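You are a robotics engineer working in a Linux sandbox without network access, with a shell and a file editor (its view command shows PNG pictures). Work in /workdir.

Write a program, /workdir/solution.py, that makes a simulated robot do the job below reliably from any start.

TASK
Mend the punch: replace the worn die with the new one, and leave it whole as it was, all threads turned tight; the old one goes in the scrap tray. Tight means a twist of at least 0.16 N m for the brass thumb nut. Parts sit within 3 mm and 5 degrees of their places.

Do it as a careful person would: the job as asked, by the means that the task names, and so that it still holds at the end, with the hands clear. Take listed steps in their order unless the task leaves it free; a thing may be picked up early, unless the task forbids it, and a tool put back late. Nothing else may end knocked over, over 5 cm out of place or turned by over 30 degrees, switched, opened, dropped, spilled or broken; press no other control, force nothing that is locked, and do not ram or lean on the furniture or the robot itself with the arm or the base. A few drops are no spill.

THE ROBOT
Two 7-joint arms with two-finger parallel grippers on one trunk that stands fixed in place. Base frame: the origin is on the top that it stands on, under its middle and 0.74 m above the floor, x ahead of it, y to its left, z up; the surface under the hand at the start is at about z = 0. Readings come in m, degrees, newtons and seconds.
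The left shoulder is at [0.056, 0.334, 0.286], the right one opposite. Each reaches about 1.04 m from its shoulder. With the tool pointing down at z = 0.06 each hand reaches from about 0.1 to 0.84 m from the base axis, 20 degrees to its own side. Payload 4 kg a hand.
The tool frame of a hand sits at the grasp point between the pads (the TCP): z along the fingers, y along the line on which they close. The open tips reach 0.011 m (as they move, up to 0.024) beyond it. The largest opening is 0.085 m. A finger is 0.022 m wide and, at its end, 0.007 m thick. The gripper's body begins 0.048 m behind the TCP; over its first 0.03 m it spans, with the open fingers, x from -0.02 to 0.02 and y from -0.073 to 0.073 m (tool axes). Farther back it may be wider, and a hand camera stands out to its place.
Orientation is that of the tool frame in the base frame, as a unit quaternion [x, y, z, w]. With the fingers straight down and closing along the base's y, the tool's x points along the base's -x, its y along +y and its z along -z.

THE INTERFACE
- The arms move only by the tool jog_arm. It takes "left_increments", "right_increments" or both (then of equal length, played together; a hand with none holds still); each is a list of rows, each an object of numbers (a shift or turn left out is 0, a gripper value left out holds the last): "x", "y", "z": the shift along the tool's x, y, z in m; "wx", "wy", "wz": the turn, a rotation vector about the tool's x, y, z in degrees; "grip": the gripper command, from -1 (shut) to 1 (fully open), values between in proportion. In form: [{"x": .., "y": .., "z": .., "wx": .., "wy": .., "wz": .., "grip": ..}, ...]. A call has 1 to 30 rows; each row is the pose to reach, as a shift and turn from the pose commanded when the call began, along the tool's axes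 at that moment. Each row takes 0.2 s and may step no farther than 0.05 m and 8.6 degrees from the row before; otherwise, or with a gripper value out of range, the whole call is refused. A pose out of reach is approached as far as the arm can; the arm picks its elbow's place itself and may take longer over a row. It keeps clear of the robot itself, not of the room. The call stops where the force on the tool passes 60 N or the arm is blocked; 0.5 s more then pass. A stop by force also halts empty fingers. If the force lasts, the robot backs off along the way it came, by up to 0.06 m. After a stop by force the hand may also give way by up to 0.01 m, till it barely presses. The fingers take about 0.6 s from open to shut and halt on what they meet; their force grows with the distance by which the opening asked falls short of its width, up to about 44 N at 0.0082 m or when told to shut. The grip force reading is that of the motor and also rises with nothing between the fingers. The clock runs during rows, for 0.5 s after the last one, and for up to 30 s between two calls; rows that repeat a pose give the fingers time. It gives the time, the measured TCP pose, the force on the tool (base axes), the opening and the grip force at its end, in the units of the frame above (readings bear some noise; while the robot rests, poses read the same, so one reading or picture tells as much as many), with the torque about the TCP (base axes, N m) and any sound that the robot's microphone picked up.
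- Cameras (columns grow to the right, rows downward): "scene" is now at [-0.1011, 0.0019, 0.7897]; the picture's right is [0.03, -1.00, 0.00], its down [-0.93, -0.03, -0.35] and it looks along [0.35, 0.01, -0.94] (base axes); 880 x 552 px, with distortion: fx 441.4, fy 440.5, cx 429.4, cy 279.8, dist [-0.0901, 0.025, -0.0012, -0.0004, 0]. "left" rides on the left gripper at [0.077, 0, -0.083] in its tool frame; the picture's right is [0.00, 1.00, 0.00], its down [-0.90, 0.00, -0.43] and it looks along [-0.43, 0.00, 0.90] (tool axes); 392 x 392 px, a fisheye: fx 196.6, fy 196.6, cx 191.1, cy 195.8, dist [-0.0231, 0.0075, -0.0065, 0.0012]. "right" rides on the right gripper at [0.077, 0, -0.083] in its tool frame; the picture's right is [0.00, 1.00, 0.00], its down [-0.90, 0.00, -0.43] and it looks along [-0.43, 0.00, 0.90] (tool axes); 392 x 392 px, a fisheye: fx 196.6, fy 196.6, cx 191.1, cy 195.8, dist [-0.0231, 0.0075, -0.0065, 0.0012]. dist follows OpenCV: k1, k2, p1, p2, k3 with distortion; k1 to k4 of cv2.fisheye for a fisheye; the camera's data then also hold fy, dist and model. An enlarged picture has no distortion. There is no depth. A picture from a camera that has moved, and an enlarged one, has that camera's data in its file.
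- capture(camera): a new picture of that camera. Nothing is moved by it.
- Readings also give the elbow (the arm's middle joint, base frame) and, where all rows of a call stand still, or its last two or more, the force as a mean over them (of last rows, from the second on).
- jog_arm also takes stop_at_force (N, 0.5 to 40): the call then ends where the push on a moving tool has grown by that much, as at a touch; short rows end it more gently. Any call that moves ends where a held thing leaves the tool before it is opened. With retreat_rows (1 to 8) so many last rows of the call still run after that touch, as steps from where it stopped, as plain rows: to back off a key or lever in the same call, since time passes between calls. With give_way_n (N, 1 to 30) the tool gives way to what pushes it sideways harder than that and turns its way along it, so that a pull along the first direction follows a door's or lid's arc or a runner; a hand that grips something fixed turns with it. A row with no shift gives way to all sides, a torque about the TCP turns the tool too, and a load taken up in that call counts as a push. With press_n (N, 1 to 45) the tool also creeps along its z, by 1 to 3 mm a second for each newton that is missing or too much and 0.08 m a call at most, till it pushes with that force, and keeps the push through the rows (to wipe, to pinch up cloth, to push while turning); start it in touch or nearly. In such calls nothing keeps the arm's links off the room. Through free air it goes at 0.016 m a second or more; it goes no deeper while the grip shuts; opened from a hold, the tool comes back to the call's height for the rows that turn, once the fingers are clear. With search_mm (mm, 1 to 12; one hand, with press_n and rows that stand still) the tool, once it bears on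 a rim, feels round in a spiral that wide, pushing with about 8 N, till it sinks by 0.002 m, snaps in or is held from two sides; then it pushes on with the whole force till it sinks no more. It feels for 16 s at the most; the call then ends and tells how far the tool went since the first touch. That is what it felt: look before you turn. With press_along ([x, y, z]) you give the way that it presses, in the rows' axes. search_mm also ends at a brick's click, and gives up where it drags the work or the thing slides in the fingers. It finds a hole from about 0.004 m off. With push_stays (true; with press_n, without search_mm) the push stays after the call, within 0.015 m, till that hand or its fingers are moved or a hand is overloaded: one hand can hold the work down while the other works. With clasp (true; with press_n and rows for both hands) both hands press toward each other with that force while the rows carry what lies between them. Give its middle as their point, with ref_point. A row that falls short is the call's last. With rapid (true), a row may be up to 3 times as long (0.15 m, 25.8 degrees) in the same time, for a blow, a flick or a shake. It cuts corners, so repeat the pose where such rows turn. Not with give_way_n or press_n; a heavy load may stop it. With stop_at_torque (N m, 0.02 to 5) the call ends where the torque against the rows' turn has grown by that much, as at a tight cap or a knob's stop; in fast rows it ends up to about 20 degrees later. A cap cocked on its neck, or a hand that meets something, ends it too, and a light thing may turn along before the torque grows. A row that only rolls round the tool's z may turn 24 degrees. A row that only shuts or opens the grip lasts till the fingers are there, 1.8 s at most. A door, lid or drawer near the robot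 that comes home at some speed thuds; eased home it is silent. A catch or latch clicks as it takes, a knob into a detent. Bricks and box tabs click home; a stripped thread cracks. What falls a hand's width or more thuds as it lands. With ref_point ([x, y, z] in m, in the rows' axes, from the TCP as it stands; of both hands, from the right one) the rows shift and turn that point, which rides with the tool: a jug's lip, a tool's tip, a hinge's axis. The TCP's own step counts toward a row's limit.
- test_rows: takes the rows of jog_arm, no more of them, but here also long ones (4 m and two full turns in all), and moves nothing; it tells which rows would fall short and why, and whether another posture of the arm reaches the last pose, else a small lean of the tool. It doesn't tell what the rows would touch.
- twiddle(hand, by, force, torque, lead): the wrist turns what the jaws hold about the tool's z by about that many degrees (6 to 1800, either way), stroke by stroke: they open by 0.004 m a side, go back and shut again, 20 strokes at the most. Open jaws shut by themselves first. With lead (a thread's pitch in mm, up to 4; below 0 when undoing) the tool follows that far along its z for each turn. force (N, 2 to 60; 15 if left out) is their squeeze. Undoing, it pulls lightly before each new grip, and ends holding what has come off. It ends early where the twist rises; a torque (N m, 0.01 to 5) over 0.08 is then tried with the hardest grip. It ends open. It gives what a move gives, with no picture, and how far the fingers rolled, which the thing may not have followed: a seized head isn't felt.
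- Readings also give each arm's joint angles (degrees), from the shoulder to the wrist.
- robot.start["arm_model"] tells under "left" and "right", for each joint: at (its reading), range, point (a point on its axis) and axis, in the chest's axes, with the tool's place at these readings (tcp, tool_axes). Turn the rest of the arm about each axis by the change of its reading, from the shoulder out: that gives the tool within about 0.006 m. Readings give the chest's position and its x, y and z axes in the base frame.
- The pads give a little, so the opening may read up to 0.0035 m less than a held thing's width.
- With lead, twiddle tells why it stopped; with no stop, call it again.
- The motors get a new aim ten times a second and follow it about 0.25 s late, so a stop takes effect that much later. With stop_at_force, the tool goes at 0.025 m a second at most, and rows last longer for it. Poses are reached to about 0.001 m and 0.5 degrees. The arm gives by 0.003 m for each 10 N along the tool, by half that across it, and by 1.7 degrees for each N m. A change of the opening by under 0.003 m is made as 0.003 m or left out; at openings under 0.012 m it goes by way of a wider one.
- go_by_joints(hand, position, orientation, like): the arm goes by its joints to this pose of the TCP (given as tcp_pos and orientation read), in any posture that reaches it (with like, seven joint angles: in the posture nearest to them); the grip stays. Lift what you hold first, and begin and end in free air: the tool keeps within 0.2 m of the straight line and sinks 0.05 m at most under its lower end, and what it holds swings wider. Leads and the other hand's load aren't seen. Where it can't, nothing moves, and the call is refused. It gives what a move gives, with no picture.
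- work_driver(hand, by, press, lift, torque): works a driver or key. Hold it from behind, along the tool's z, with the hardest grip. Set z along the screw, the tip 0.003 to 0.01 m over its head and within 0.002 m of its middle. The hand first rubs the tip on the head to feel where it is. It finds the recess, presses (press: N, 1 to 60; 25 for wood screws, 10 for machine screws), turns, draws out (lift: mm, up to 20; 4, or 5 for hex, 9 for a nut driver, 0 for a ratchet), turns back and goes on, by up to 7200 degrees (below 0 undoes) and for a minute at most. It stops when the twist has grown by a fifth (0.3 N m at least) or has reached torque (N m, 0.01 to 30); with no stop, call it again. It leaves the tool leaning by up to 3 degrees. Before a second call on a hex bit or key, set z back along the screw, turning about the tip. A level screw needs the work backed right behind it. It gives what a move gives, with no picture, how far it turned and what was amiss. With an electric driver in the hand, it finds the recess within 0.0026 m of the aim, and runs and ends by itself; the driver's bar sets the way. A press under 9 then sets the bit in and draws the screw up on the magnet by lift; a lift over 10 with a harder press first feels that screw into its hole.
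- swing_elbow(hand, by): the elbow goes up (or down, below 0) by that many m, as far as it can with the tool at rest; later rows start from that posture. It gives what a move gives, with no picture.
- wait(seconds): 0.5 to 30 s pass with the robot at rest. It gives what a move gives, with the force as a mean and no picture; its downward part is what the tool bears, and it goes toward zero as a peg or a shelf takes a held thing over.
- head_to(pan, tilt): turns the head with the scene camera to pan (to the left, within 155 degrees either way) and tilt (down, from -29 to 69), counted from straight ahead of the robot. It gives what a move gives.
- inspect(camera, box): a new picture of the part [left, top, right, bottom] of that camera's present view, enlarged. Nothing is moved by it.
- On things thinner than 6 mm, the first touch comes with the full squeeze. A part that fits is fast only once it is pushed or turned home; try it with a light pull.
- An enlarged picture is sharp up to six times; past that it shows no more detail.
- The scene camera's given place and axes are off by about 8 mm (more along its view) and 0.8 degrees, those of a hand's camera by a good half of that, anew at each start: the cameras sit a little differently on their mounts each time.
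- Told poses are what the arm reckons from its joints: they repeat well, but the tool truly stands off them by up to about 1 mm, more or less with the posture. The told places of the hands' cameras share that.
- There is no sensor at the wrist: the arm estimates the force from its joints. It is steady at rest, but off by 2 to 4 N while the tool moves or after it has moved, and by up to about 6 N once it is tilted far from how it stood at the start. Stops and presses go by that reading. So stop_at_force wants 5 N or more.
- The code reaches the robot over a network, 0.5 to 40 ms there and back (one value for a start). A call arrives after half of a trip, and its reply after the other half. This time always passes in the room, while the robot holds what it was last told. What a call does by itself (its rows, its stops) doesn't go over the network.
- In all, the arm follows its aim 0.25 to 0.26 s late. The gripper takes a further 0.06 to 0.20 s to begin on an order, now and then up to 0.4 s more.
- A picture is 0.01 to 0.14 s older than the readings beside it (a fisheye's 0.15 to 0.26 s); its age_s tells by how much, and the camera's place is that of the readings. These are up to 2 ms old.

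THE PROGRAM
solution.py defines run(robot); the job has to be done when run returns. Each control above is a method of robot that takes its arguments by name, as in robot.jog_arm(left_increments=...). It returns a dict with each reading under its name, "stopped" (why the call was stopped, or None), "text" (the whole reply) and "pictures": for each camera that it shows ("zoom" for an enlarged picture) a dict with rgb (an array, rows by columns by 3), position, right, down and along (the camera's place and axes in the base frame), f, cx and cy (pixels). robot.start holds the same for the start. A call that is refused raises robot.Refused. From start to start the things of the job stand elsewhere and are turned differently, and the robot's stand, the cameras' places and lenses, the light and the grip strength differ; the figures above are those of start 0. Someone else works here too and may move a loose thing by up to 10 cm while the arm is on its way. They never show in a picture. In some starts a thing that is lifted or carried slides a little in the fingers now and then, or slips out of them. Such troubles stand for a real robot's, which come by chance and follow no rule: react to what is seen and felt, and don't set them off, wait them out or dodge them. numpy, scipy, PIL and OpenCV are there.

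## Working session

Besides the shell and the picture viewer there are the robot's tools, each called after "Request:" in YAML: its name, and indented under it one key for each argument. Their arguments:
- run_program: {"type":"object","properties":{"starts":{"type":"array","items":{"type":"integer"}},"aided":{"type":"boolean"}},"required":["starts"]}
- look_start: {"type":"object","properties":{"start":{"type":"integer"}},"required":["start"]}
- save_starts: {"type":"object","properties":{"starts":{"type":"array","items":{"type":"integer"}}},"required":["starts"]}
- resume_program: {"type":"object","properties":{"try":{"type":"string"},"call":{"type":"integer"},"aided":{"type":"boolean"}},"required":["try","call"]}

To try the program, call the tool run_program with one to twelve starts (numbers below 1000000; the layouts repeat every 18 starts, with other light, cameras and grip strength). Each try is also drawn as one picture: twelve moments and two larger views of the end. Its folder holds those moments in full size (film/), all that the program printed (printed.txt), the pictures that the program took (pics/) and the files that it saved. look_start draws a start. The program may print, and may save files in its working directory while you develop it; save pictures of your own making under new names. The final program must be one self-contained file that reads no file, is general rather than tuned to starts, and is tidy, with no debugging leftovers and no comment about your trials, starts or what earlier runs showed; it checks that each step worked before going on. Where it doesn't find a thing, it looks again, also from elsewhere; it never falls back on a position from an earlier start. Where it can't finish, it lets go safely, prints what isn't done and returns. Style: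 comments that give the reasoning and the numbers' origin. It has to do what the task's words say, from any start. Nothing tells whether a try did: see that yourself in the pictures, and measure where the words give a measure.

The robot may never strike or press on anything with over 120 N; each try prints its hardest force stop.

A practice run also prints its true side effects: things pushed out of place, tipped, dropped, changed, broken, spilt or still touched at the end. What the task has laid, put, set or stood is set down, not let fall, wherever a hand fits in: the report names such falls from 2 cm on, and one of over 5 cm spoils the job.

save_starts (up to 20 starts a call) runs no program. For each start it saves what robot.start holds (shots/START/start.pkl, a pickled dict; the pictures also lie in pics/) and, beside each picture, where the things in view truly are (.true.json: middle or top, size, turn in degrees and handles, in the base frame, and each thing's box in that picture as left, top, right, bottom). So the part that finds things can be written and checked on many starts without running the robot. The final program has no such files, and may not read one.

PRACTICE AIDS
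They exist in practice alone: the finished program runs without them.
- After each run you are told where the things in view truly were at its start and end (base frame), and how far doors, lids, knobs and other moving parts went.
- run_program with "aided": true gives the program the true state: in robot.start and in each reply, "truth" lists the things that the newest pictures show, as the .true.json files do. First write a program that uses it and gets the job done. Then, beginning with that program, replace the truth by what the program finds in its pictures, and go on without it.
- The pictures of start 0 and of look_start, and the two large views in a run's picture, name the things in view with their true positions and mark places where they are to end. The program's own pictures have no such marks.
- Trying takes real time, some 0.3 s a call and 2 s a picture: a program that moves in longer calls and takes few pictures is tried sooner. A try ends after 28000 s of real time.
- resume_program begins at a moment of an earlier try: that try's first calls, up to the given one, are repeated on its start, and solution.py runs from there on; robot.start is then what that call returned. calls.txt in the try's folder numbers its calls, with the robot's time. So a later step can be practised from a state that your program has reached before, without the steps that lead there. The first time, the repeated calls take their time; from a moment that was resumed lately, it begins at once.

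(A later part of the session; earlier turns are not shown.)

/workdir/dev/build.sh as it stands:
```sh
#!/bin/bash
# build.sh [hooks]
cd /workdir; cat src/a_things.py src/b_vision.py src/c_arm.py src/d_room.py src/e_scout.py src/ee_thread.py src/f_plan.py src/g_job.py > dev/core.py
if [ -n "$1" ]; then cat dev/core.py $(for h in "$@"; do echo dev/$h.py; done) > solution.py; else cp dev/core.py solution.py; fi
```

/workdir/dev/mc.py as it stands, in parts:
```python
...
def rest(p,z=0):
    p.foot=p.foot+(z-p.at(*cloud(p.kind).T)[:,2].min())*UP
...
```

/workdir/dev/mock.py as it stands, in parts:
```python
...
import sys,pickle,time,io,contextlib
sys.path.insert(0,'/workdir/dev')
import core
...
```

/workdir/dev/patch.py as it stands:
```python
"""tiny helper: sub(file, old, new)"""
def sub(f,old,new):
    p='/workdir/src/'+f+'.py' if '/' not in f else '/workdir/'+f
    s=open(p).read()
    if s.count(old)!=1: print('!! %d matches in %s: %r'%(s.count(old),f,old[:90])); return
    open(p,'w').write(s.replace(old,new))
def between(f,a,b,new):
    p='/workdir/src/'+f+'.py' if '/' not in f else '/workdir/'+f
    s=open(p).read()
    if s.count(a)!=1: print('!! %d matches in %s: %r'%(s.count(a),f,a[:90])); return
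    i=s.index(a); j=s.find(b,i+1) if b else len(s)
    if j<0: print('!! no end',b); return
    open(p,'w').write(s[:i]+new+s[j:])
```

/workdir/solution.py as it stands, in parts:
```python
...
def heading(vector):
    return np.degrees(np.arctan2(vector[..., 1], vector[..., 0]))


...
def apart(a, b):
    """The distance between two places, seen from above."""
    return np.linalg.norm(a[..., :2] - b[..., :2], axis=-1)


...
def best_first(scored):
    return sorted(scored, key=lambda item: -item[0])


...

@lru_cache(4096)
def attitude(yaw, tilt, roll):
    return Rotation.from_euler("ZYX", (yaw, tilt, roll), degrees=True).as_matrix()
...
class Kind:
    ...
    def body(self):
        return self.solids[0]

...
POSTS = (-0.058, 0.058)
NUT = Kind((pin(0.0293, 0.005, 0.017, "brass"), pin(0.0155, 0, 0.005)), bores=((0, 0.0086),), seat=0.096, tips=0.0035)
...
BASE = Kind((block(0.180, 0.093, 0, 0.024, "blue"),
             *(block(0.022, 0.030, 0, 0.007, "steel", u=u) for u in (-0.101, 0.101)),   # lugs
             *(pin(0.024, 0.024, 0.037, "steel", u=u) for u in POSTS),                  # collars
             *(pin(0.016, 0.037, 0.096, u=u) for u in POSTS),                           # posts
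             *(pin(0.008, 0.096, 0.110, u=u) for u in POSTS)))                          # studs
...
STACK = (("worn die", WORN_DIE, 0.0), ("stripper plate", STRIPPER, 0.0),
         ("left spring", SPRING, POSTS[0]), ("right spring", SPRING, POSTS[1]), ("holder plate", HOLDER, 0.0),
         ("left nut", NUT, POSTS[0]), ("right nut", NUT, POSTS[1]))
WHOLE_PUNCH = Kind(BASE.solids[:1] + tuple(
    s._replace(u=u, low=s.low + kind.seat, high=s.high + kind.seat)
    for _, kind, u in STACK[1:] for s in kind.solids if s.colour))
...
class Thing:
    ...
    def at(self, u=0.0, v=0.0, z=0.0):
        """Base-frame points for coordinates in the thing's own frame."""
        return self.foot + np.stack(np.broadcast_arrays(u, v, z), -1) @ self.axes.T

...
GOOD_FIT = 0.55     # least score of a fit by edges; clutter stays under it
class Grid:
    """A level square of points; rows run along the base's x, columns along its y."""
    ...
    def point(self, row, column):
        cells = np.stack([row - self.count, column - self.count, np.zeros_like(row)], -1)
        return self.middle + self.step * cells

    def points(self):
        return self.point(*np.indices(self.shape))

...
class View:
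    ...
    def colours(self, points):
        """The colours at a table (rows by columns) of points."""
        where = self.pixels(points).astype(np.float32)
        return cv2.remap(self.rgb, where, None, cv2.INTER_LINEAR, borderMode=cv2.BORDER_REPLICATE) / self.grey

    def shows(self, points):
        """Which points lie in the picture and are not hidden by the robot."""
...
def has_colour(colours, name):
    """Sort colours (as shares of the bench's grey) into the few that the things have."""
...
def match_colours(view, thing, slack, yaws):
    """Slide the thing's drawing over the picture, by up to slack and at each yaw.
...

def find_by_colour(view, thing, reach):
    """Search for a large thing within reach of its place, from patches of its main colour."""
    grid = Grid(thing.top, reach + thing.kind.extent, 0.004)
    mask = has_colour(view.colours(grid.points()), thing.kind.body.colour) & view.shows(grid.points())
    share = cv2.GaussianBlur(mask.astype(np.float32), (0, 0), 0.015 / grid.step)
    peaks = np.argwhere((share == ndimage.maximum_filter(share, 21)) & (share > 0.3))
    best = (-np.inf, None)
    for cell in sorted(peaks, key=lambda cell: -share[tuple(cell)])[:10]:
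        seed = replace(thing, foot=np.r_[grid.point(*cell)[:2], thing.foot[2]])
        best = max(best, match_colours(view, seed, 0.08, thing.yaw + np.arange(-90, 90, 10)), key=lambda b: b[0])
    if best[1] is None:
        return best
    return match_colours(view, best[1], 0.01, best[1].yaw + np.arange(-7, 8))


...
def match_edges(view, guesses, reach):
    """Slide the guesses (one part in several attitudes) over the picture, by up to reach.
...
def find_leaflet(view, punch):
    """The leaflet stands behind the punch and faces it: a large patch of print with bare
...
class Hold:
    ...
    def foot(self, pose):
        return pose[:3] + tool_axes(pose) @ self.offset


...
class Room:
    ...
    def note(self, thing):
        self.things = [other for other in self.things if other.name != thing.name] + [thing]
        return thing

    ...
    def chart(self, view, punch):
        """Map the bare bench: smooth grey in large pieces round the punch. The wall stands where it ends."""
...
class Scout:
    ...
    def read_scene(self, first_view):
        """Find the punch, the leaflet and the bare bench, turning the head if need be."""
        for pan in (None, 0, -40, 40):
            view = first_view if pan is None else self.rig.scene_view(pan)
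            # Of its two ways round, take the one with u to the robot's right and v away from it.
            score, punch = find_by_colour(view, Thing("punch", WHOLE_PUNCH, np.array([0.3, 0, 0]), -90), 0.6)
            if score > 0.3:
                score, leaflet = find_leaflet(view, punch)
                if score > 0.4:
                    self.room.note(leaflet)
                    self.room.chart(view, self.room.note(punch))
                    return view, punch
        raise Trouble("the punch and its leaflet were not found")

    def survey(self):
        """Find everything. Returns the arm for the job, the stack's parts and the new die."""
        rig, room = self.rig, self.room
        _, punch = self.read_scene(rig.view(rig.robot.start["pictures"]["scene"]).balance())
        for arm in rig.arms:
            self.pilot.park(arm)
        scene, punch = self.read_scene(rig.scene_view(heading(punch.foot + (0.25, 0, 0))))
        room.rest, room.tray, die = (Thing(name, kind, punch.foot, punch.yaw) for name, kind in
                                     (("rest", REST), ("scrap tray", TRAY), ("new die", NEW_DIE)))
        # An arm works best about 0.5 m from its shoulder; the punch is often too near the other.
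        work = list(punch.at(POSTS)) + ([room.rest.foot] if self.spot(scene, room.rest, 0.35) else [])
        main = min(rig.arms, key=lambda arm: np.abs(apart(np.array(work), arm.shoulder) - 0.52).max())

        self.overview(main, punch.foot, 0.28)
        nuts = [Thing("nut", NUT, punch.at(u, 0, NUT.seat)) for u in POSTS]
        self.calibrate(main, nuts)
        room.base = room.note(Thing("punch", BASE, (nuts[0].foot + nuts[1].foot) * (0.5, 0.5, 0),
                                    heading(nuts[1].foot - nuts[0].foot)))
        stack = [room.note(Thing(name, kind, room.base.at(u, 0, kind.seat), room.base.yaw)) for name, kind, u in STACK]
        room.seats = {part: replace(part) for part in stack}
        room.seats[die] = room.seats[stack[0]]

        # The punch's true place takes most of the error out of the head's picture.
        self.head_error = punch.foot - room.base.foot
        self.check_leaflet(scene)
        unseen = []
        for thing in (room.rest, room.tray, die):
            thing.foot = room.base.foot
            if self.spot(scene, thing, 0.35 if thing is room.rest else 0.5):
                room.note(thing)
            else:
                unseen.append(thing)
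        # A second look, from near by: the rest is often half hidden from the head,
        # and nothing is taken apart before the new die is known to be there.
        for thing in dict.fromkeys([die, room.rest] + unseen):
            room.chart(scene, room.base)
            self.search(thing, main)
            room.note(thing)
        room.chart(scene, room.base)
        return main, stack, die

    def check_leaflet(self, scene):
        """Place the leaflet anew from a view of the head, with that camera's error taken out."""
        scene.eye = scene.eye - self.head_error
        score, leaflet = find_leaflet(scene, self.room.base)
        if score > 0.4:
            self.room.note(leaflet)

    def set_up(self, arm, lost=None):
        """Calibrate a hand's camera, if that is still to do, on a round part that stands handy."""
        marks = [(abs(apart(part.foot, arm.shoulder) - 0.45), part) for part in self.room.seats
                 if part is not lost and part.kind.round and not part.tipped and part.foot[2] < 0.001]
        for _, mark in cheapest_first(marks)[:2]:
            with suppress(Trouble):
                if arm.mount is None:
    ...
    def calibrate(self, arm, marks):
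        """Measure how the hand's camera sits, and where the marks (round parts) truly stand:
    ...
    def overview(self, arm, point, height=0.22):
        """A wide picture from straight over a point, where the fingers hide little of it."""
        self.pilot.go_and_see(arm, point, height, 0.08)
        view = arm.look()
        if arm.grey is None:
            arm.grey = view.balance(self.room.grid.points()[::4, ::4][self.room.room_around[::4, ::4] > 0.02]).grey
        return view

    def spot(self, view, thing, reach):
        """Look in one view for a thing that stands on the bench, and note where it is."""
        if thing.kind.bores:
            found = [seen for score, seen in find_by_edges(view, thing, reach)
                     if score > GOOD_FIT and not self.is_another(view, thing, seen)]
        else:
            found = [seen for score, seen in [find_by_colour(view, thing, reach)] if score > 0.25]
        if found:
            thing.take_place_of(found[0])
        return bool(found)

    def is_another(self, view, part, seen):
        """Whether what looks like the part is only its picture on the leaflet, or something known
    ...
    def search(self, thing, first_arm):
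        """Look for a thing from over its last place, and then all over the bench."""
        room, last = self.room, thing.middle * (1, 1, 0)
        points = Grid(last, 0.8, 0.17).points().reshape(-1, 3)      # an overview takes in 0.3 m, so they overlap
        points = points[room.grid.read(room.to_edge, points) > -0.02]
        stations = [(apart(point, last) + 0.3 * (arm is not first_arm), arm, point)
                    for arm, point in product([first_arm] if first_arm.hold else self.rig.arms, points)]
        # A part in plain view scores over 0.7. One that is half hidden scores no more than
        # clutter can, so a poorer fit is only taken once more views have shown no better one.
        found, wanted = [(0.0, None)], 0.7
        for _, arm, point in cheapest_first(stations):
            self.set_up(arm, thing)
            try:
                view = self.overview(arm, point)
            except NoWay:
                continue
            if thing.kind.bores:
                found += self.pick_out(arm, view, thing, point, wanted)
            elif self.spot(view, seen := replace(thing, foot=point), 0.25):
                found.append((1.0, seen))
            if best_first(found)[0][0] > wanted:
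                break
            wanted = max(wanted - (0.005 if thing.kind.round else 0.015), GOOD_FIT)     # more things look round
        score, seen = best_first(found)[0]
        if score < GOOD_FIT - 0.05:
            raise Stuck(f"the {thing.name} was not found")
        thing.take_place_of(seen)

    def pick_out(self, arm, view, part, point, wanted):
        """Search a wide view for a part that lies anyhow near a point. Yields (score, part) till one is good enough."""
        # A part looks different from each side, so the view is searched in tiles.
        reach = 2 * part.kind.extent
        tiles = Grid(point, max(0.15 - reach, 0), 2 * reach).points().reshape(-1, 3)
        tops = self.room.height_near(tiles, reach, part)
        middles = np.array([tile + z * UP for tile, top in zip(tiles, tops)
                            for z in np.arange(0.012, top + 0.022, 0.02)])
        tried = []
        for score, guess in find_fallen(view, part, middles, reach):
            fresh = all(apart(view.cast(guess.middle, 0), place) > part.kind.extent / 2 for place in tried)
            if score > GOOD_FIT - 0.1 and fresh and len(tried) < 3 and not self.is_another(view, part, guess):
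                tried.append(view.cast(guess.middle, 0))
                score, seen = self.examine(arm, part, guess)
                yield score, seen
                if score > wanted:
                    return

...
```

```bash
cd /workdir && export OMP_NUM_THREADS=1 && cat > /tmp/p.py <<'E'
import sys; sys.path.insert(0,'/workdir/dev')
from patch import *
between('b_vision','def find_by_colour','@lru_cache\ndef wireframe','''def find_by_colour(view, thing, reach):
    """Search for a large thing within reach of its place, from patches of its main colour.
    Returns (score, thing), the best first."""
    grid = Grid(thing.top, reach + thing.kind.extent, 0.004)
    mask = has_colour(view.colours(grid.points()), thing.kind.body.colour) & view.shows(grid.points())
    share = cv2.GaussianBlur(mask.astype(np.float32), (0, 0), 0.015 / grid.step)
    peaks = np.argwhere((share == ndimage.maximum_filter(share, 21)) & (share > 0.3))
    seeds = [replace(thing, foot=np.r_[grid.point(*cell)[:2], thing.foot[2]])
             for cell in sorted(peaks, key=lambda cell: -share[tuple(cell)])[:10]]
    rough = [match_colours(view, seed, 0.08, thing.yaw + np.arange(-90, 90, 10))[1] for seed in seeds]
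    return best_first(match_colours(view, guess, 0.01, guess.yaw + np.arange(-7, 8)) for guess in rough)


''')
sub('e_scout','''            score, punch = find_by_colour(view, Thing("punch", WHOLE_PUNCH, np.array([0.3, 0, 0]), -90), 0.6)
            if score > 0.3:
                score, leaflet = find_leaflet(view, punch)
                if score > 0.4:
''','''            for score, punch in find_by_colour(view, Thing("punch", WHOLE_PUNCH, np.array([0.3, 0, 0]), -90), 0.6)[:1]:
                leaflet_score, leaflet = find_leaflet(view, punch)
                if score > 0.3 and leaflet_score > 0.4:
''')
between('e_scout','        # An arm works best about','        # The punch\'s true place','''        self.spot(scene, room.rest, 0.35)
        main, supposed_rest = self.best_arm(punch), room.rest.foot
        stack = self.measure_punch(main, punch, die)

''')
sub('e_scout','''            room.note(thing)
        room.chart(scene, room.base)
        return main, stack, die
''','''            room.note(thing)
        if apart(room.rest.foot, supposed_rest) > 0.1 and self.best_arm(room.base) is not main:
            main = self.best_arm(room.base)
            stack = self.measure_punch(main, room.base, die)
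        room.chart(scene, room.base)
        return main, stack, die

    def best_arm(self, punch):
        """An arm works best about 0.5 m from its shoulder; the punch or the rest is often too near the other."""
        work = np.vstack([punch.at(POSTS), self.room.rest.foot])
        return min(self.rig.arms, key=lambda arm: np.abs(apart(work, arm.shoulder) - 0.52).max())

    def measure_punch(self, arm, punch, new_die):
        """Place the punch and its seats by its nuts, just as this arm reckons places. Returns the stack's parts."""
        room = self.room
        self.overview(arm, punch.foot, 0.28)
        nuts = [Thing("nut", NUT, punch.at(u, 0, NUT.seat)) for u in POSTS]
        self.calibrate(arm, nuts)
        room.base = room.note(Thing("punch", BASE, (nuts[0].foot + nuts[1].foot) * (0.5, 0.5, 0),
                                    heading(nuts[1].foot - nuts[0].foot)))
        stack = [room.note(Thing(name, kind, room.base.at(u, 0, kind.seat), room.base.yaw)) for name, kind, u in STACK]
        room.seats = {part: replace(part) for part in stack}
        room.seats[new_die] = room.seats[stack[0]]
        return stack
''')
between('e_scout','    def spot(self','        if found:\n            thing.take','''    def spot(self, view, thing, reach, least_colour=0.25):
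        """Look in one view for a thing that stands on the bench, and note where it is."""
        find, least = (find_by_edges, GOOD_FIT) if thing.kind.bores else (find_by_colour, least_colour)
        found = [seen for score, seen in find(view, thing, reach)
                 if score > least and not self.is_another(view, thing, seen)]
''')
sub('e_scout','''            elif self.spot(view, seen := replace(thing, foot=point), 0.25):
                found.append((1.0, seen))
''','''            else:
                found += self.size_up(arm, view, thing, point)
''')
sub('e_scout','''    def pick_out(self''','''    def size_up(self, arm, view, thing, point):
        """Search a wide view for a large thing near a point. Yields (score, thing), if there is any.
        Other things have its colour too, so it is judged by its edges, as seen from over it."""
        guess = replace(thing, foot=point)
        if self.spot(view, guess, 0.25, least_colour=0):
            with suppress(NoWay):
                if apart(guess.foot, point) > 0.05:
                    view = self.overview(arm, guess.foot)
                    self.spot(view, guess, 0.05, least_colour=0)
            yield from match_edges(view, [replace(guess, yaw=guess.yaw + by) for by in range(-12, 13, 2)], 0.015)[:1]

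    def pick_out(self''')
E
python3 /tmp/p.py; dev/build.sh; awk 'length>120' solution.py; sed -n 1,140p dev/mock.py | cut -c1-220; cat dev/blind.py
```

```text
"""kinematic stand-in for logic tests"""
import sys,pickle,time,io,contextlib
sys.path.insert(0,'/workdir/dev')
import core
from core import *
from layouts import layout
np.set_printoptions(precision=3,suppress=True,linewidth=200)
COL=dict(brass=(230,190,100),red=(190,50,45),steel=(235,235,240),amber=(170,120,50),dark=(50,50,55),blue=(70,90,115),wood=(200,160,120))
class Mock:
    class Refused(Exception): pass
    def __init__(s,n):
        s.start=st=pickle.load(open(f'/workdir/shots/{n}/start.pkl','rb')); l=layout(n); s.t=0; s.pics=0; s.calls=0
        s.f={h:(np.array(st[h+'_tcp_pos']),Rotation.from_quat(st[h+'_orientation']).as_matrix()) for h in('left','right')}; s.f0=dict(s.f)
        s.w={'left':.085,'right':.085}; s.held={}; s.force=0; s.lag=0
        s.base=Thing('base',BASE,np.r_[l['c'],0],l['yaw'])
        s.parts=[Thing(nm,k,s.base.at(u,0,k.seat),l['yaw']) for nm,k,u in STACK]+[Thing('new die',NEW_DIE,np.r_[l['die'],0])]
        tr=Thing('tray',TRAY,np.r_[l['tray']['centre'][:2],0],l['tray']['yaw']) if l['tray'] else Thing('tray',TRAY,s.base.at(.29,.06),l['yaw'])
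        if n%18==13: tr=Thing('tray',TRAY,s.base.at(.15,.045),l['yaw']-42)
        s.tray=tr; s.rest=Thing('rest',REST,np.r_[l['rest'],0],l['yaw'])
        s.turn={p:0 for p in s.parts if p.kind is NUT}
    def reply(s,**k):
        r={'stopped':None,'text':'','time_s':s.t}; s.calls+=1
        for h,(p,R) in s.f.items():
            sh=np.array([.06,.33 if h=='left' else -.33,.2858]); l=p-WRIST*R[:,2]-sh; d=np.linalg.norm(l); a=(UPPER_ARM**2-FOREARM**2+d*d)/2/d
            up=np.cross(np.cross(l,(0,0,1)),l); up/=np.linalg.norm(up)
            r.update({h+'_tcp_pos':p-s.lag*UP*(h in s.held),h+'_orientation':Rotation.from_matrix(R).as_quat(),h+'_gripper_width':s.w[h],h+'_force':[0,0,s.force],h+'_elbow':sh+l*a/d+up*np.sqrt(max(UPPER_ARM**2-a*a,1e-6))
            r[h+'_joint angles']=[0,13,0,100,0,65,wrap(pose_of(p,R)[3]-heading(p-sh))*(1 if h=='right' else -1)]
        r.update(k); return r
    def support(s,p):
        if min(apart(p.foot,s.base.at(u)) for u in (0,*POSTS))<0.002: return p.kind.seat+(0.0075 if p.kind is NUT and p not in s.turn else 0)
        if apart(p.foot,s.rest.foot)<0.02: return REST.height
        if s.tray.beside(TRAY.body,p.foot)<-0.02: return .005
        return .024 if s.base.beside(BASE.body,p.foot)<0 else 0
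    def jog_arm(s,**k):
        h='left' if 'left_increments' in k else 'right'; rows=k[h+'_increments']; p0,R0=s.f[h]; s.t+=.5; s.lag=0
        assert 1<=len(rows)<=30
        last=np.zeros(6)
        for r in rows:
            v=np.array([r.get(c,0) for c in('x','y','z','wx','wy','wz')],float); d=v-last; last=v; s.t+=.2
            assert np.linalg.norm(d[:3])<=.05 and np.linalg.norm(d[3:])<=(24 if not d[3:5].any() else 8.6),d
            p,R=s.f[h]=(p0+R0@v[:3],R0@Rotation.from_rotvec(v[3:],degrees=True).as_matrix()); pose=pose_of(p,R)
            if h in s.held:
                H=s.held[h]; q=H.part
                if q in s.turn:
                    s.turn[q]-=d[5]
                    if s.turn[q]<0: s.turn[q]=0; return s.reply(stopped='torque')
                    q.foot=np.r_[q.foot[:2],NUT.seat+s.turn[q]/360*PITCH]
                    if s.turn[q]>2150 and H.foot(pose)[2]>q.foot[2]+.002: del s.turn[q]
                    else: s.lag=H.foot(pose)[2]-q.foot[2] if s.turn[q]>2000 else 0
                else:
                    q.foot,q.yaw=H.foot(pose),pose[3]+H.yaw; under=s.support(q)-q.foot[2]
                    if under>0.0005:
                        q.foot[2]+=under; s.f[h]=(p+(0,0,under),R)
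                        if q.kind is NUT and q.foot[2]>.09: s.turn[q]=2160
                        return s.reply(stopped='force')
            if 'grip' in r:
                s.w[h]=(r['grip']+1)/2*.085; s.t+=.6
                if r['grip']>-1: s.held.pop(h,None)
                else:
                    for q in s.parts:
                        if np.linalg.norm(q.at(z=q.kind.tips+.008)-p-.017*R[:,2])<.008: s.held[h]=Hold(q,pose,Grip(*[None]*6)); s.w[h]=q.kind.width
        return s.reply()
    def test_rows(s,**k):
        assert len(list(k.values())[0])<=30
        return {'text':'every row is in reach'}
    def wait(s,seconds): s.t+=seconds; return s.reply()
    def head_to(s,**k): return s.reply()
    def swing_elbow(s,**k): return s.reply()
    go_by_joints=swing_elbow
    def twiddle(s,**k): s.held.pop(k['hand'],None); s.t+=11; return s.reply(stopped='the twist at the wrist rose to the torque asked for')
    def inspect(s,camera,box): return s.capture(camera,box)
    def capture(s,camera,box=None):
        c=dict(s.start['pictures'][camera]); s.pics+=1
        if camera=='scene': return s.reply(pictures={'scene':c})
        (p,R),(p0,R0)=s.f[camera],s.f0[camera]; M=R@R0.T
        c['position']=p+M@(c['position']-p0)
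        for a in('right','down','along'): c[a]=M@c[a]
        if box:
            lo,hi=np.tan((np.reshape(box,(2,2))-(c['cx'],c['cy']))/c['f']); f=392/(hi-lo).max()
            c.update(f=f,fy=f,model=None,cx=196-f*(lo+hi)[0]/2,cy=196-f*(lo+hi)[1]/2)
        v=View(c,()); im=np.full((392,392,3),170,np.uint8)
        def fill(P,col):
            if ((P-v.eye)@v.axes[:,2]).min()>0.01: cv2.fillConvexPoly(im,cv2.convexHull(np.rint(v.pixels(P)*16).astype(np.int32)),col,cv2.LINE_8,4)
        dense=lambda P:np.linspace(P,np.roll(P,1,0),6).reshape(-1,3)
        for t,so in sorted(((t,so) for t in s.parts+[s.base,s.tray,s.rest] for so in t.kind.solids),key=lambda x:x[0].foot[2]+(x[1].high if x[1].colour else x[1].low)):
            col=np.array(COL.get(so.colour,(200,200,200)),float)
            fill(np.vstack([dense(t.outline(so,z)) for z in(so.low,so.high)]),tuple(col*.7)); fill(dense(t.outline(so,so.high)),tuple(col))
            if so is t.kind.body:
                for u,d in t.kind.bores: fill(t.outline(pin(d,0,0,u=u),so.high),(40,40,40))
        c['rgb']=im
        return s.reply(pictures={'zoom' if box else camera:c})
if __name__=='__main__':
    cl=Planner.choose_leg
    def choose(self,part,goal,c):
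        leg=cl(self,part,goal,c); b=self.room.base; o=leg.place[:3]-b.foot; last=leg.onto is goal
        if goal is not b or not last: print('  %s %s%d(%.2f,%.2f)%s'%(part.name.split()[-1][:3] if 'plate' not in part.name else part.name[:3],leg.grip.arm.side[0],leg.grip.lean,o@toward(b.yaw),o@toward(b.yaw+90),'' if l
        return leg
    Planner.choose_leg=choose
    for n in map(int,sys.argv[1:]):
        m=Mock(n); t=time.time(); print(n,end='')
        try: run(m)
        except Trouble as e: print('TROUBLE',e)
        print(' | sim %.0f calls %d pics %d cpu %.0f'%(m.t,m.calls,m.pics,time.time()-t),flush=True)


def _stage(P, S):
    """practice only: let close looks fail, to exercise the second look"""
    locate = Scout.locate
    st = {}

    def l(self, arm, part):
        scene = self.rig.robot.start['pictures']['scene']
        rng = st.setdefault('rng', np.random.default_rng(int(np.asarray(scene['rgb'], int).sum())))
        if min(abs(scene['f'] - f) for f in [442.1, 481.9]) > 0.06 and rng.random() < 0.3:
            print('BLIND', part.name, part.foot.round(3))
            return False
        return locate(self, arm, part)
    Scout.locate = l
```

```bash
cd /workdir && ls && wc -l src/* solution.py && cat dev/all.sh dev/build.sh && diff <(cat /tmp/solution_027.py) solution.py
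```

```text
dev
pics
runs
shots
solution.py
src
start0
   249 src/a_things.py
   392 src/b_vision.py
   359 src/c_arm.py
   265 src/d_room.py
   279 src/e_scout.py
    85 src/ee_thread.py
   265 src/f_plan.py
   252 src/g_job.py
  2146 solution.py
  4292 total
#!/bin/bash
cd /workdir; export OMP_NUM_THREADS=1; (python3 dev/mock.py 0 1 2 3 4 5 6 7 8 > /tmp/a.txt 2>&1 & python3 dev/mock.py 9 10 11 12 13 14 15 16 17 > /tmp/b.txt 2>&1; wait); cat /tmp/a.txt /tmp/b.txt | uniq -c | cut -c7-400
#!/bin/bash
# build.sh [hooks]
cd /workdir; cat src/a_things.py src/b_vision.py src/c_arm.py src/d_room.py src/e_scout.py src/ee_thread.py src/f_plan.py src/g_job.py > dev/core.py
if [ -n "$1" ]; then cat dev/core.py $(for h in "$@"; do echo dev/$h.py; done) > solution.py; else cp dev/core.py solution.py; fi
324c324
<         rays = unit(points - self.eye)
---
>         rays, depths = unit(points - self.eye), np.linalg.norm(points - self.eye, axis=-1)
329,330c329,330
<             if line @ line > radius ** 2:
<                 shown &= rays @ line < np.sqrt(line @ line - radius ** 2)
---
>             if (distance := np.linalg.norm(line)) > radius:     # a point shows beside a ball, or before it
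>                 shown &= (rays @ line < np.sqrt(distance ** 2 - radius ** 2)) | (depths < distance - radius)
405c405,406
<     """Search for a large thing within reach of its place, from patches of its main colour."""
---
>     """Search for a large thing within reach of its place, from patches of its main colour.
>     Returns (score, thing), the best first."""
410,416c411,414
<     best = (-np.inf, None)
<     for cell in sorted(peaks, key=lambda cell: -share[tuple(cell)])[:10]:
<         seed = replace(thing, foot=np.r_[grid.point(*cell)[:2], thing.foot[2]])
<         best = max(best, match_colours(view, seed, 0.08, thing.yaw + np.arange(-90, 90, 10)), key=lambda b: b[0])
<     if best[1] is None:
<         return best
<     return match_colours(view, best[1], 0.01, best[1].yaw + np.arange(-7, 8))
---
>     seeds = [replace(thing, foot=np.r_[grid.point(*cell)[:2], thing.foot[2]])
>              for cell in sorted(peaks, key=lambda cell: -share[tuple(cell)])[:10]]
>     rough = [match_colours(view, seed, 0.08, thing.yaw + np.arange(-90, 90, 10))[1] for seed in seeds]
>     return best_first(match_colours(view, guess, 0.01, guess.yaw + np.arange(-7, 8)) for guess in rough)
1284,1287c1282,1284
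<             score, punch = find_by_colour(view, Thing("punch", WHOLE_PUNCH, np.array([0.3, 0, 0]), -90), 0.6)
<             if score > 0.3:
<                 score, leaflet = find_leaflet(view, punch)
<                 if score > 0.4:
---
>             for score, punch in find_by_colour(view, Thing("punch", WHOLE_PUNCH, np.array([0.3, 0, 0]), -90), 0.6)[:1]:
>                 leaflet_score, leaflet = find_leaflet(view, punch)
>                 if score > 0.3 and leaflet_score > 0.4:
1302,1313c1299,1301
<         # An arm works best about 0.5 m from its shoulder; the punch is often too near the other.
<         work = list(punch.at(POSTS)) + ([room.rest.foot] if self.spot(scene, room.rest, 0.35) else [])
<         main = min(rig.arms, key=lambda arm: np.abs(apart(np.array(work), arm.shoulder) - 0.52).max())
< 
<         self.overview(main, punch.foot, 0.28)
<         nuts = [Thing("nut", NUT, punch.at(u, 0, NUT.seat)) for u in POSTS]
<         self.calibrate(main, nuts)
<         room.base = room.note(Thing("punch", BASE, (nuts[0].foot + nuts[1].foot) * (0.5, 0.5, 0),
<                                     heading(nuts[1].foot - nuts[0].foot)))
<         stack = [room.note(Thing(name, kind, room.base.at(u, 0, kind.seat), room.base.yaw)) for name, kind, u in STACK]
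<         room.seats = {part: replace(part) for part in stack}
<         room.seats[die] = room.seats[stack[0]]
---
>         self.spot(scene, room.rest, 0.35)
>         main, supposed_rest = self.best_arm(punch), room.rest.foot
>         stack = self.measure_punch(main, punch, die)
1330a1319,1321
>         if apart(room.rest.foot, supposed_rest) > 0.1 and self.best_arm(room.base) is not main:
>             main = self.best_arm(room.base)
>             stack = self.measure_punch(main, room.base, die)
1333a1325,1342
>     def best_arm(self, punch):
>         """An arm works best about 0.5 m from its shoulder; the punch or the rest is often too near the other."""
>         work = np.vstack([punch.at(POSTS), self.room.rest.foot])
>         return min(self.rig.arms, key=lambda arm: np.abs(apart(work, arm.shoulder) - 0.52).max())
> 
>     def measure_punch(self, arm, punch, new_die):
>         """Place the punch and its seats by its nuts, just as this arm reckons places. Returns the stack's parts."""
>         room = self.room
>         self.overview(arm, punch.foot, 0.28)
>         nuts = [Thing("nut", NUT, punch.at(u, 0, NUT.seat)) for u in POSTS]
>         self.calibrate(arm, nuts)
>         room.base = room.note(Thing("punch", BASE, (nuts[0].foot + nuts[1].foot) * (0.5, 0.5, 0),
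>                                     heading(nuts[1].foot - nuts[0].foot)))
>         stack = [room.note(Thing(name, kind, room.base.at(u, 0, kind.seat), room.base.yaw)) for name, kind, u in STACK]
>         room.seats = {part: replace(part) for part in stack}
>         room.seats[new_die] = room.seats[stack[0]]
>         return stack
> 
1398c1407
<     def spot(self, view, thing, reach):
---
>     def spot(self, view, thing, reach, least_colour=0.25):
1400,1404c1409,1411
<         if thing.kind.bores:
<             found = [seen for score, seen in find_by_edges(view, thing, reach)
<                      if score > GOOD_FIT and not self.is_another(view, thing, seen)]
<         else:
<             found = [seen for score, seen in [find_by_colour(view, thing, reach)] if score > 0.25]
---
>         find, least = (find_by_edges, GOOD_FIT) if thing.kind.bores else (find_by_colour, least_colour)
>         found = [seen for score, seen in find(view, thing, reach)
>                  if score > least and not self.is_another(view, thing, seen)]
1445,1446c1452,1453
<             elif self.spot(view, seen := replace(thing, foot=point), 0.25):
<                 found.append((1.0, seen))
---
>             else:
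>                 found += self.size_up(arm, view, thing, point)
1454a1462,1472
>     def size_up(self, arm, view, thing, point):
>         """Search a wide view for a large thing near a point. Yields (score, thing), if there is any.
>         Other things have its colour too, so it is judged by its edges, as seen from over it."""
>         guess = replace(thing, foot=point)
>         if self.spot(view, guess, 0.25, least_colour=0):
>             with suppress(NoWay):
>                 if apart(guess.foot, point) > 0.05:
>                     view = self.overview(arm, guess.foot)
>                     self.spot(view, guess, 0.05, least_colour=0)
>             yield from match_edges(view, [replace(guess, yaw=guess.yaw + by) for by in range(-12, 13, 2)], 0.015)[:1]
> 
1520a1539
>         arm.check_hold()
```

```bash
cd /workdir && dev/build.sh && time dev/all.sh
```

```text
1 0  nut r0(0.26,0.19)  nut r0(-0.14,0.08)  hol r10(-0.27,0.08)  spr r0(0.16,0.03)  spr r0(0.35,0.21)  str r0(0.30,0.30)  die r0(0.29,0.06)>-10  die r-17(0.42,0.17)* | sim 803 calls 397 pics 56 cpu 28
1 1  nut r0(0.01,0.12)  nut r0(-0.11,0.11)  hol r0(-0.27,0.08)  spr r0(0.24,0.19)  spr r0(-0.18,-0.03)  str r0(0.33,0.25)  die r0(0.29,0.07)>-17  die r-17(0.14,0.10)* | sim 787 calls 395 pics 56 cpu 27
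1 2  nut r0(0.15,0.07)  nut r0(-0.14,0.08)  hol r10(-0.27,0.08)  spr r0(-0.17,0.01)  spr r0(-0.22,0.20)  str r0(0.35,0.21)  die r0(0.29,0.06)>-17 | sim 781 calls 384 pics 54 cpu 25
1 3  nut r0(-0.13,0.12)  nut r0(-0.18,-0.02)  hol r0(-0.27,0.08)  spr r0(-0.04,0.11)  spr r0(-0.21,0.19)  str r0(-0.31,0.21)  die r0(0.27,0.05)>-24  die r-17(0.06,0.11)* | sim 795 calls 402 pics 58 cpu 27
1 4  nut r0(0.12,0.12)  nut r0(-0.13,0.10)  hol r10(-0.27,0.09)  spr r0(0.19,0.19)  spr r0(0.28,0.19)  str r0(0.23,0.29)  die r0(0.29,0.06)>-10 | sim 777 calls 387 pics 56 cpu 27
1 5  nut l0(0.10,0.13)  nut l0(-0.12,0.11)  hol l0(-0.27,0.09)  spr l0(-0.04,0.13)  spr l0(-0.17,-0.02)  str l0(-0.29,0.28)  die l0(0.26,0.06)>24 | sim 752 calls 378 pics 54 cpu 25
1 6  nut r0(0.14,0.11)  nut r0(-0.17,0.00)  hol r10(-0.27,0.08)  spr r0(0.06,0.11)  spr r0(0.22,0.17)  str r0(0.36,0.27)  die r0(0.29,0.06)>-17 | sim 782 calls 387 pics 56 cpu 28
1 7  nut r0(0.14,0.09)  nut r0(-0.07,0.13)  hol r-10(-0.27,0.09)  spr r0(0.36,0.18)  spr r0(-0.14,0.14)  str r0(0.49,0.10)  die r0(0.29,0.05)>-10 | sim 787 calls 385 pics 54 cpu 27
1 8  nut r0(0.16,0.13)  nut r0(-0.13,0.09)  hol r10(-0.27,0.08)  spr r0(0.29,0.20)  spr r0(0.01,0.12)  str r0(0.34,0.26)  die r0(0.29,0.06)>-10 | sim 775 calls 388 pics 56 cpu 30
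1 9  nut r0(0.06,0.13)  nut r0(-0.07,0.12)  hol r10(-0.27,0.08)  spr r0(0.28,0.20)  spr r0(-0.14,0.11)  str r0(0.34,0.28)  die r0(0.29,0.06) | sim 777 calls 388 pics 56 cpu 27
1 10  nut r0(0.16,0.06)  nut r0(-0.13,0.09)  hol r17(-0.27,0.09)  spr r0(0.44,0.11)  spr r0(0.38,0.18)  str r0(0.54,0.07)  die r0(0.29,0.06)the tray is not where it was; trying again
1   die r0(0.29,0.06) | sim 798 calls 389 pics 56 cpu 26
1 11  nut r0(0.15,0.07)  nut r0(-0.18,-0.01)  hol r10(-0.27,0.08)  spr r0(-0.14,0.12)  spr r0(-0.01,0.11)  str r0(0.40,0.16)  die r0(0.29,0.06)>-10 | sim 770 calls 381 pics 54 cpu 25
1 12  nut r0(0.06,0.13)  nut r0(-0.19,-0.02)  hol r10(-0.27,0.08)  spr r0(0.14,0.09)  spr r0(-0.04,0.15)  str r0(0.22,0.21)  die r0(0.29,0.05)>-17 | sim 776 calls 383 pics 54 cpu 27
1 13  nut r0(0.26,0.14)  nut r0(-0.13,0.11)  hol r10(-0.27,0.08)  spr r0(-0.01,0.12)  spr r0(0.33,0.20)  str r0(0.26,0.27)  die r0(0.17,0.04)the tray is not where it was; trying again
1   die r0(0.15,0.05)  die r-24(0.41,0.16)* | sim 790 calls 398 pics 57 cpu 26
1 14  nut r0(-0.13,0.12)  nut r0(-0.04,0.11)  hol r10(-0.27,0.09)  spr r0(0.37,0.20)  spr r0(0.03,0.12)  str r0(-0.06,-0.14)  die r0(0.29,0.06) | sim 795 calls 401 pics 55 cpu 26
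1 15  nut l0(-0.18,-0.02)  nut l0(-0.29,0.21)  hol l0(-0.27,0.08)  spr l0(-0.14,0.07)  spr l0(-0.38,0.17)  str l0(-0.14,-0.10)  die l0(-0.36,0.26)*  die l10(0.27,-0.08)>30  die l17(-0.28,0.30)* | sim 844 calls 434 pics 65 cpu 30
1 16  nut r0(0.09,0.13)  nut r0(-0.15,0.06)  hol r17(-0.27,0.08)  spr r0(0.20,0.18)  spr r0(-0.00,0.11)  str r0(0.29,0.23)  die r0(0.29,0.06) | sim 822 calls 412 pics 63 cpu 30
1 17  nut l0(0.15,0.12)  nut l0(-0.15,0.05)  hol l0(-0.27,0.08)  spr l0(0.07,0.10)  spr l0(-0.20,-0.01)  str l0(-0.03,-0.13)  die l0(0.23,-0.00)>10 | sim 770 calls 387 pics 56 cpu 28
real	4m5.369s
user	8m2.206s
sys	0m2.219s
```

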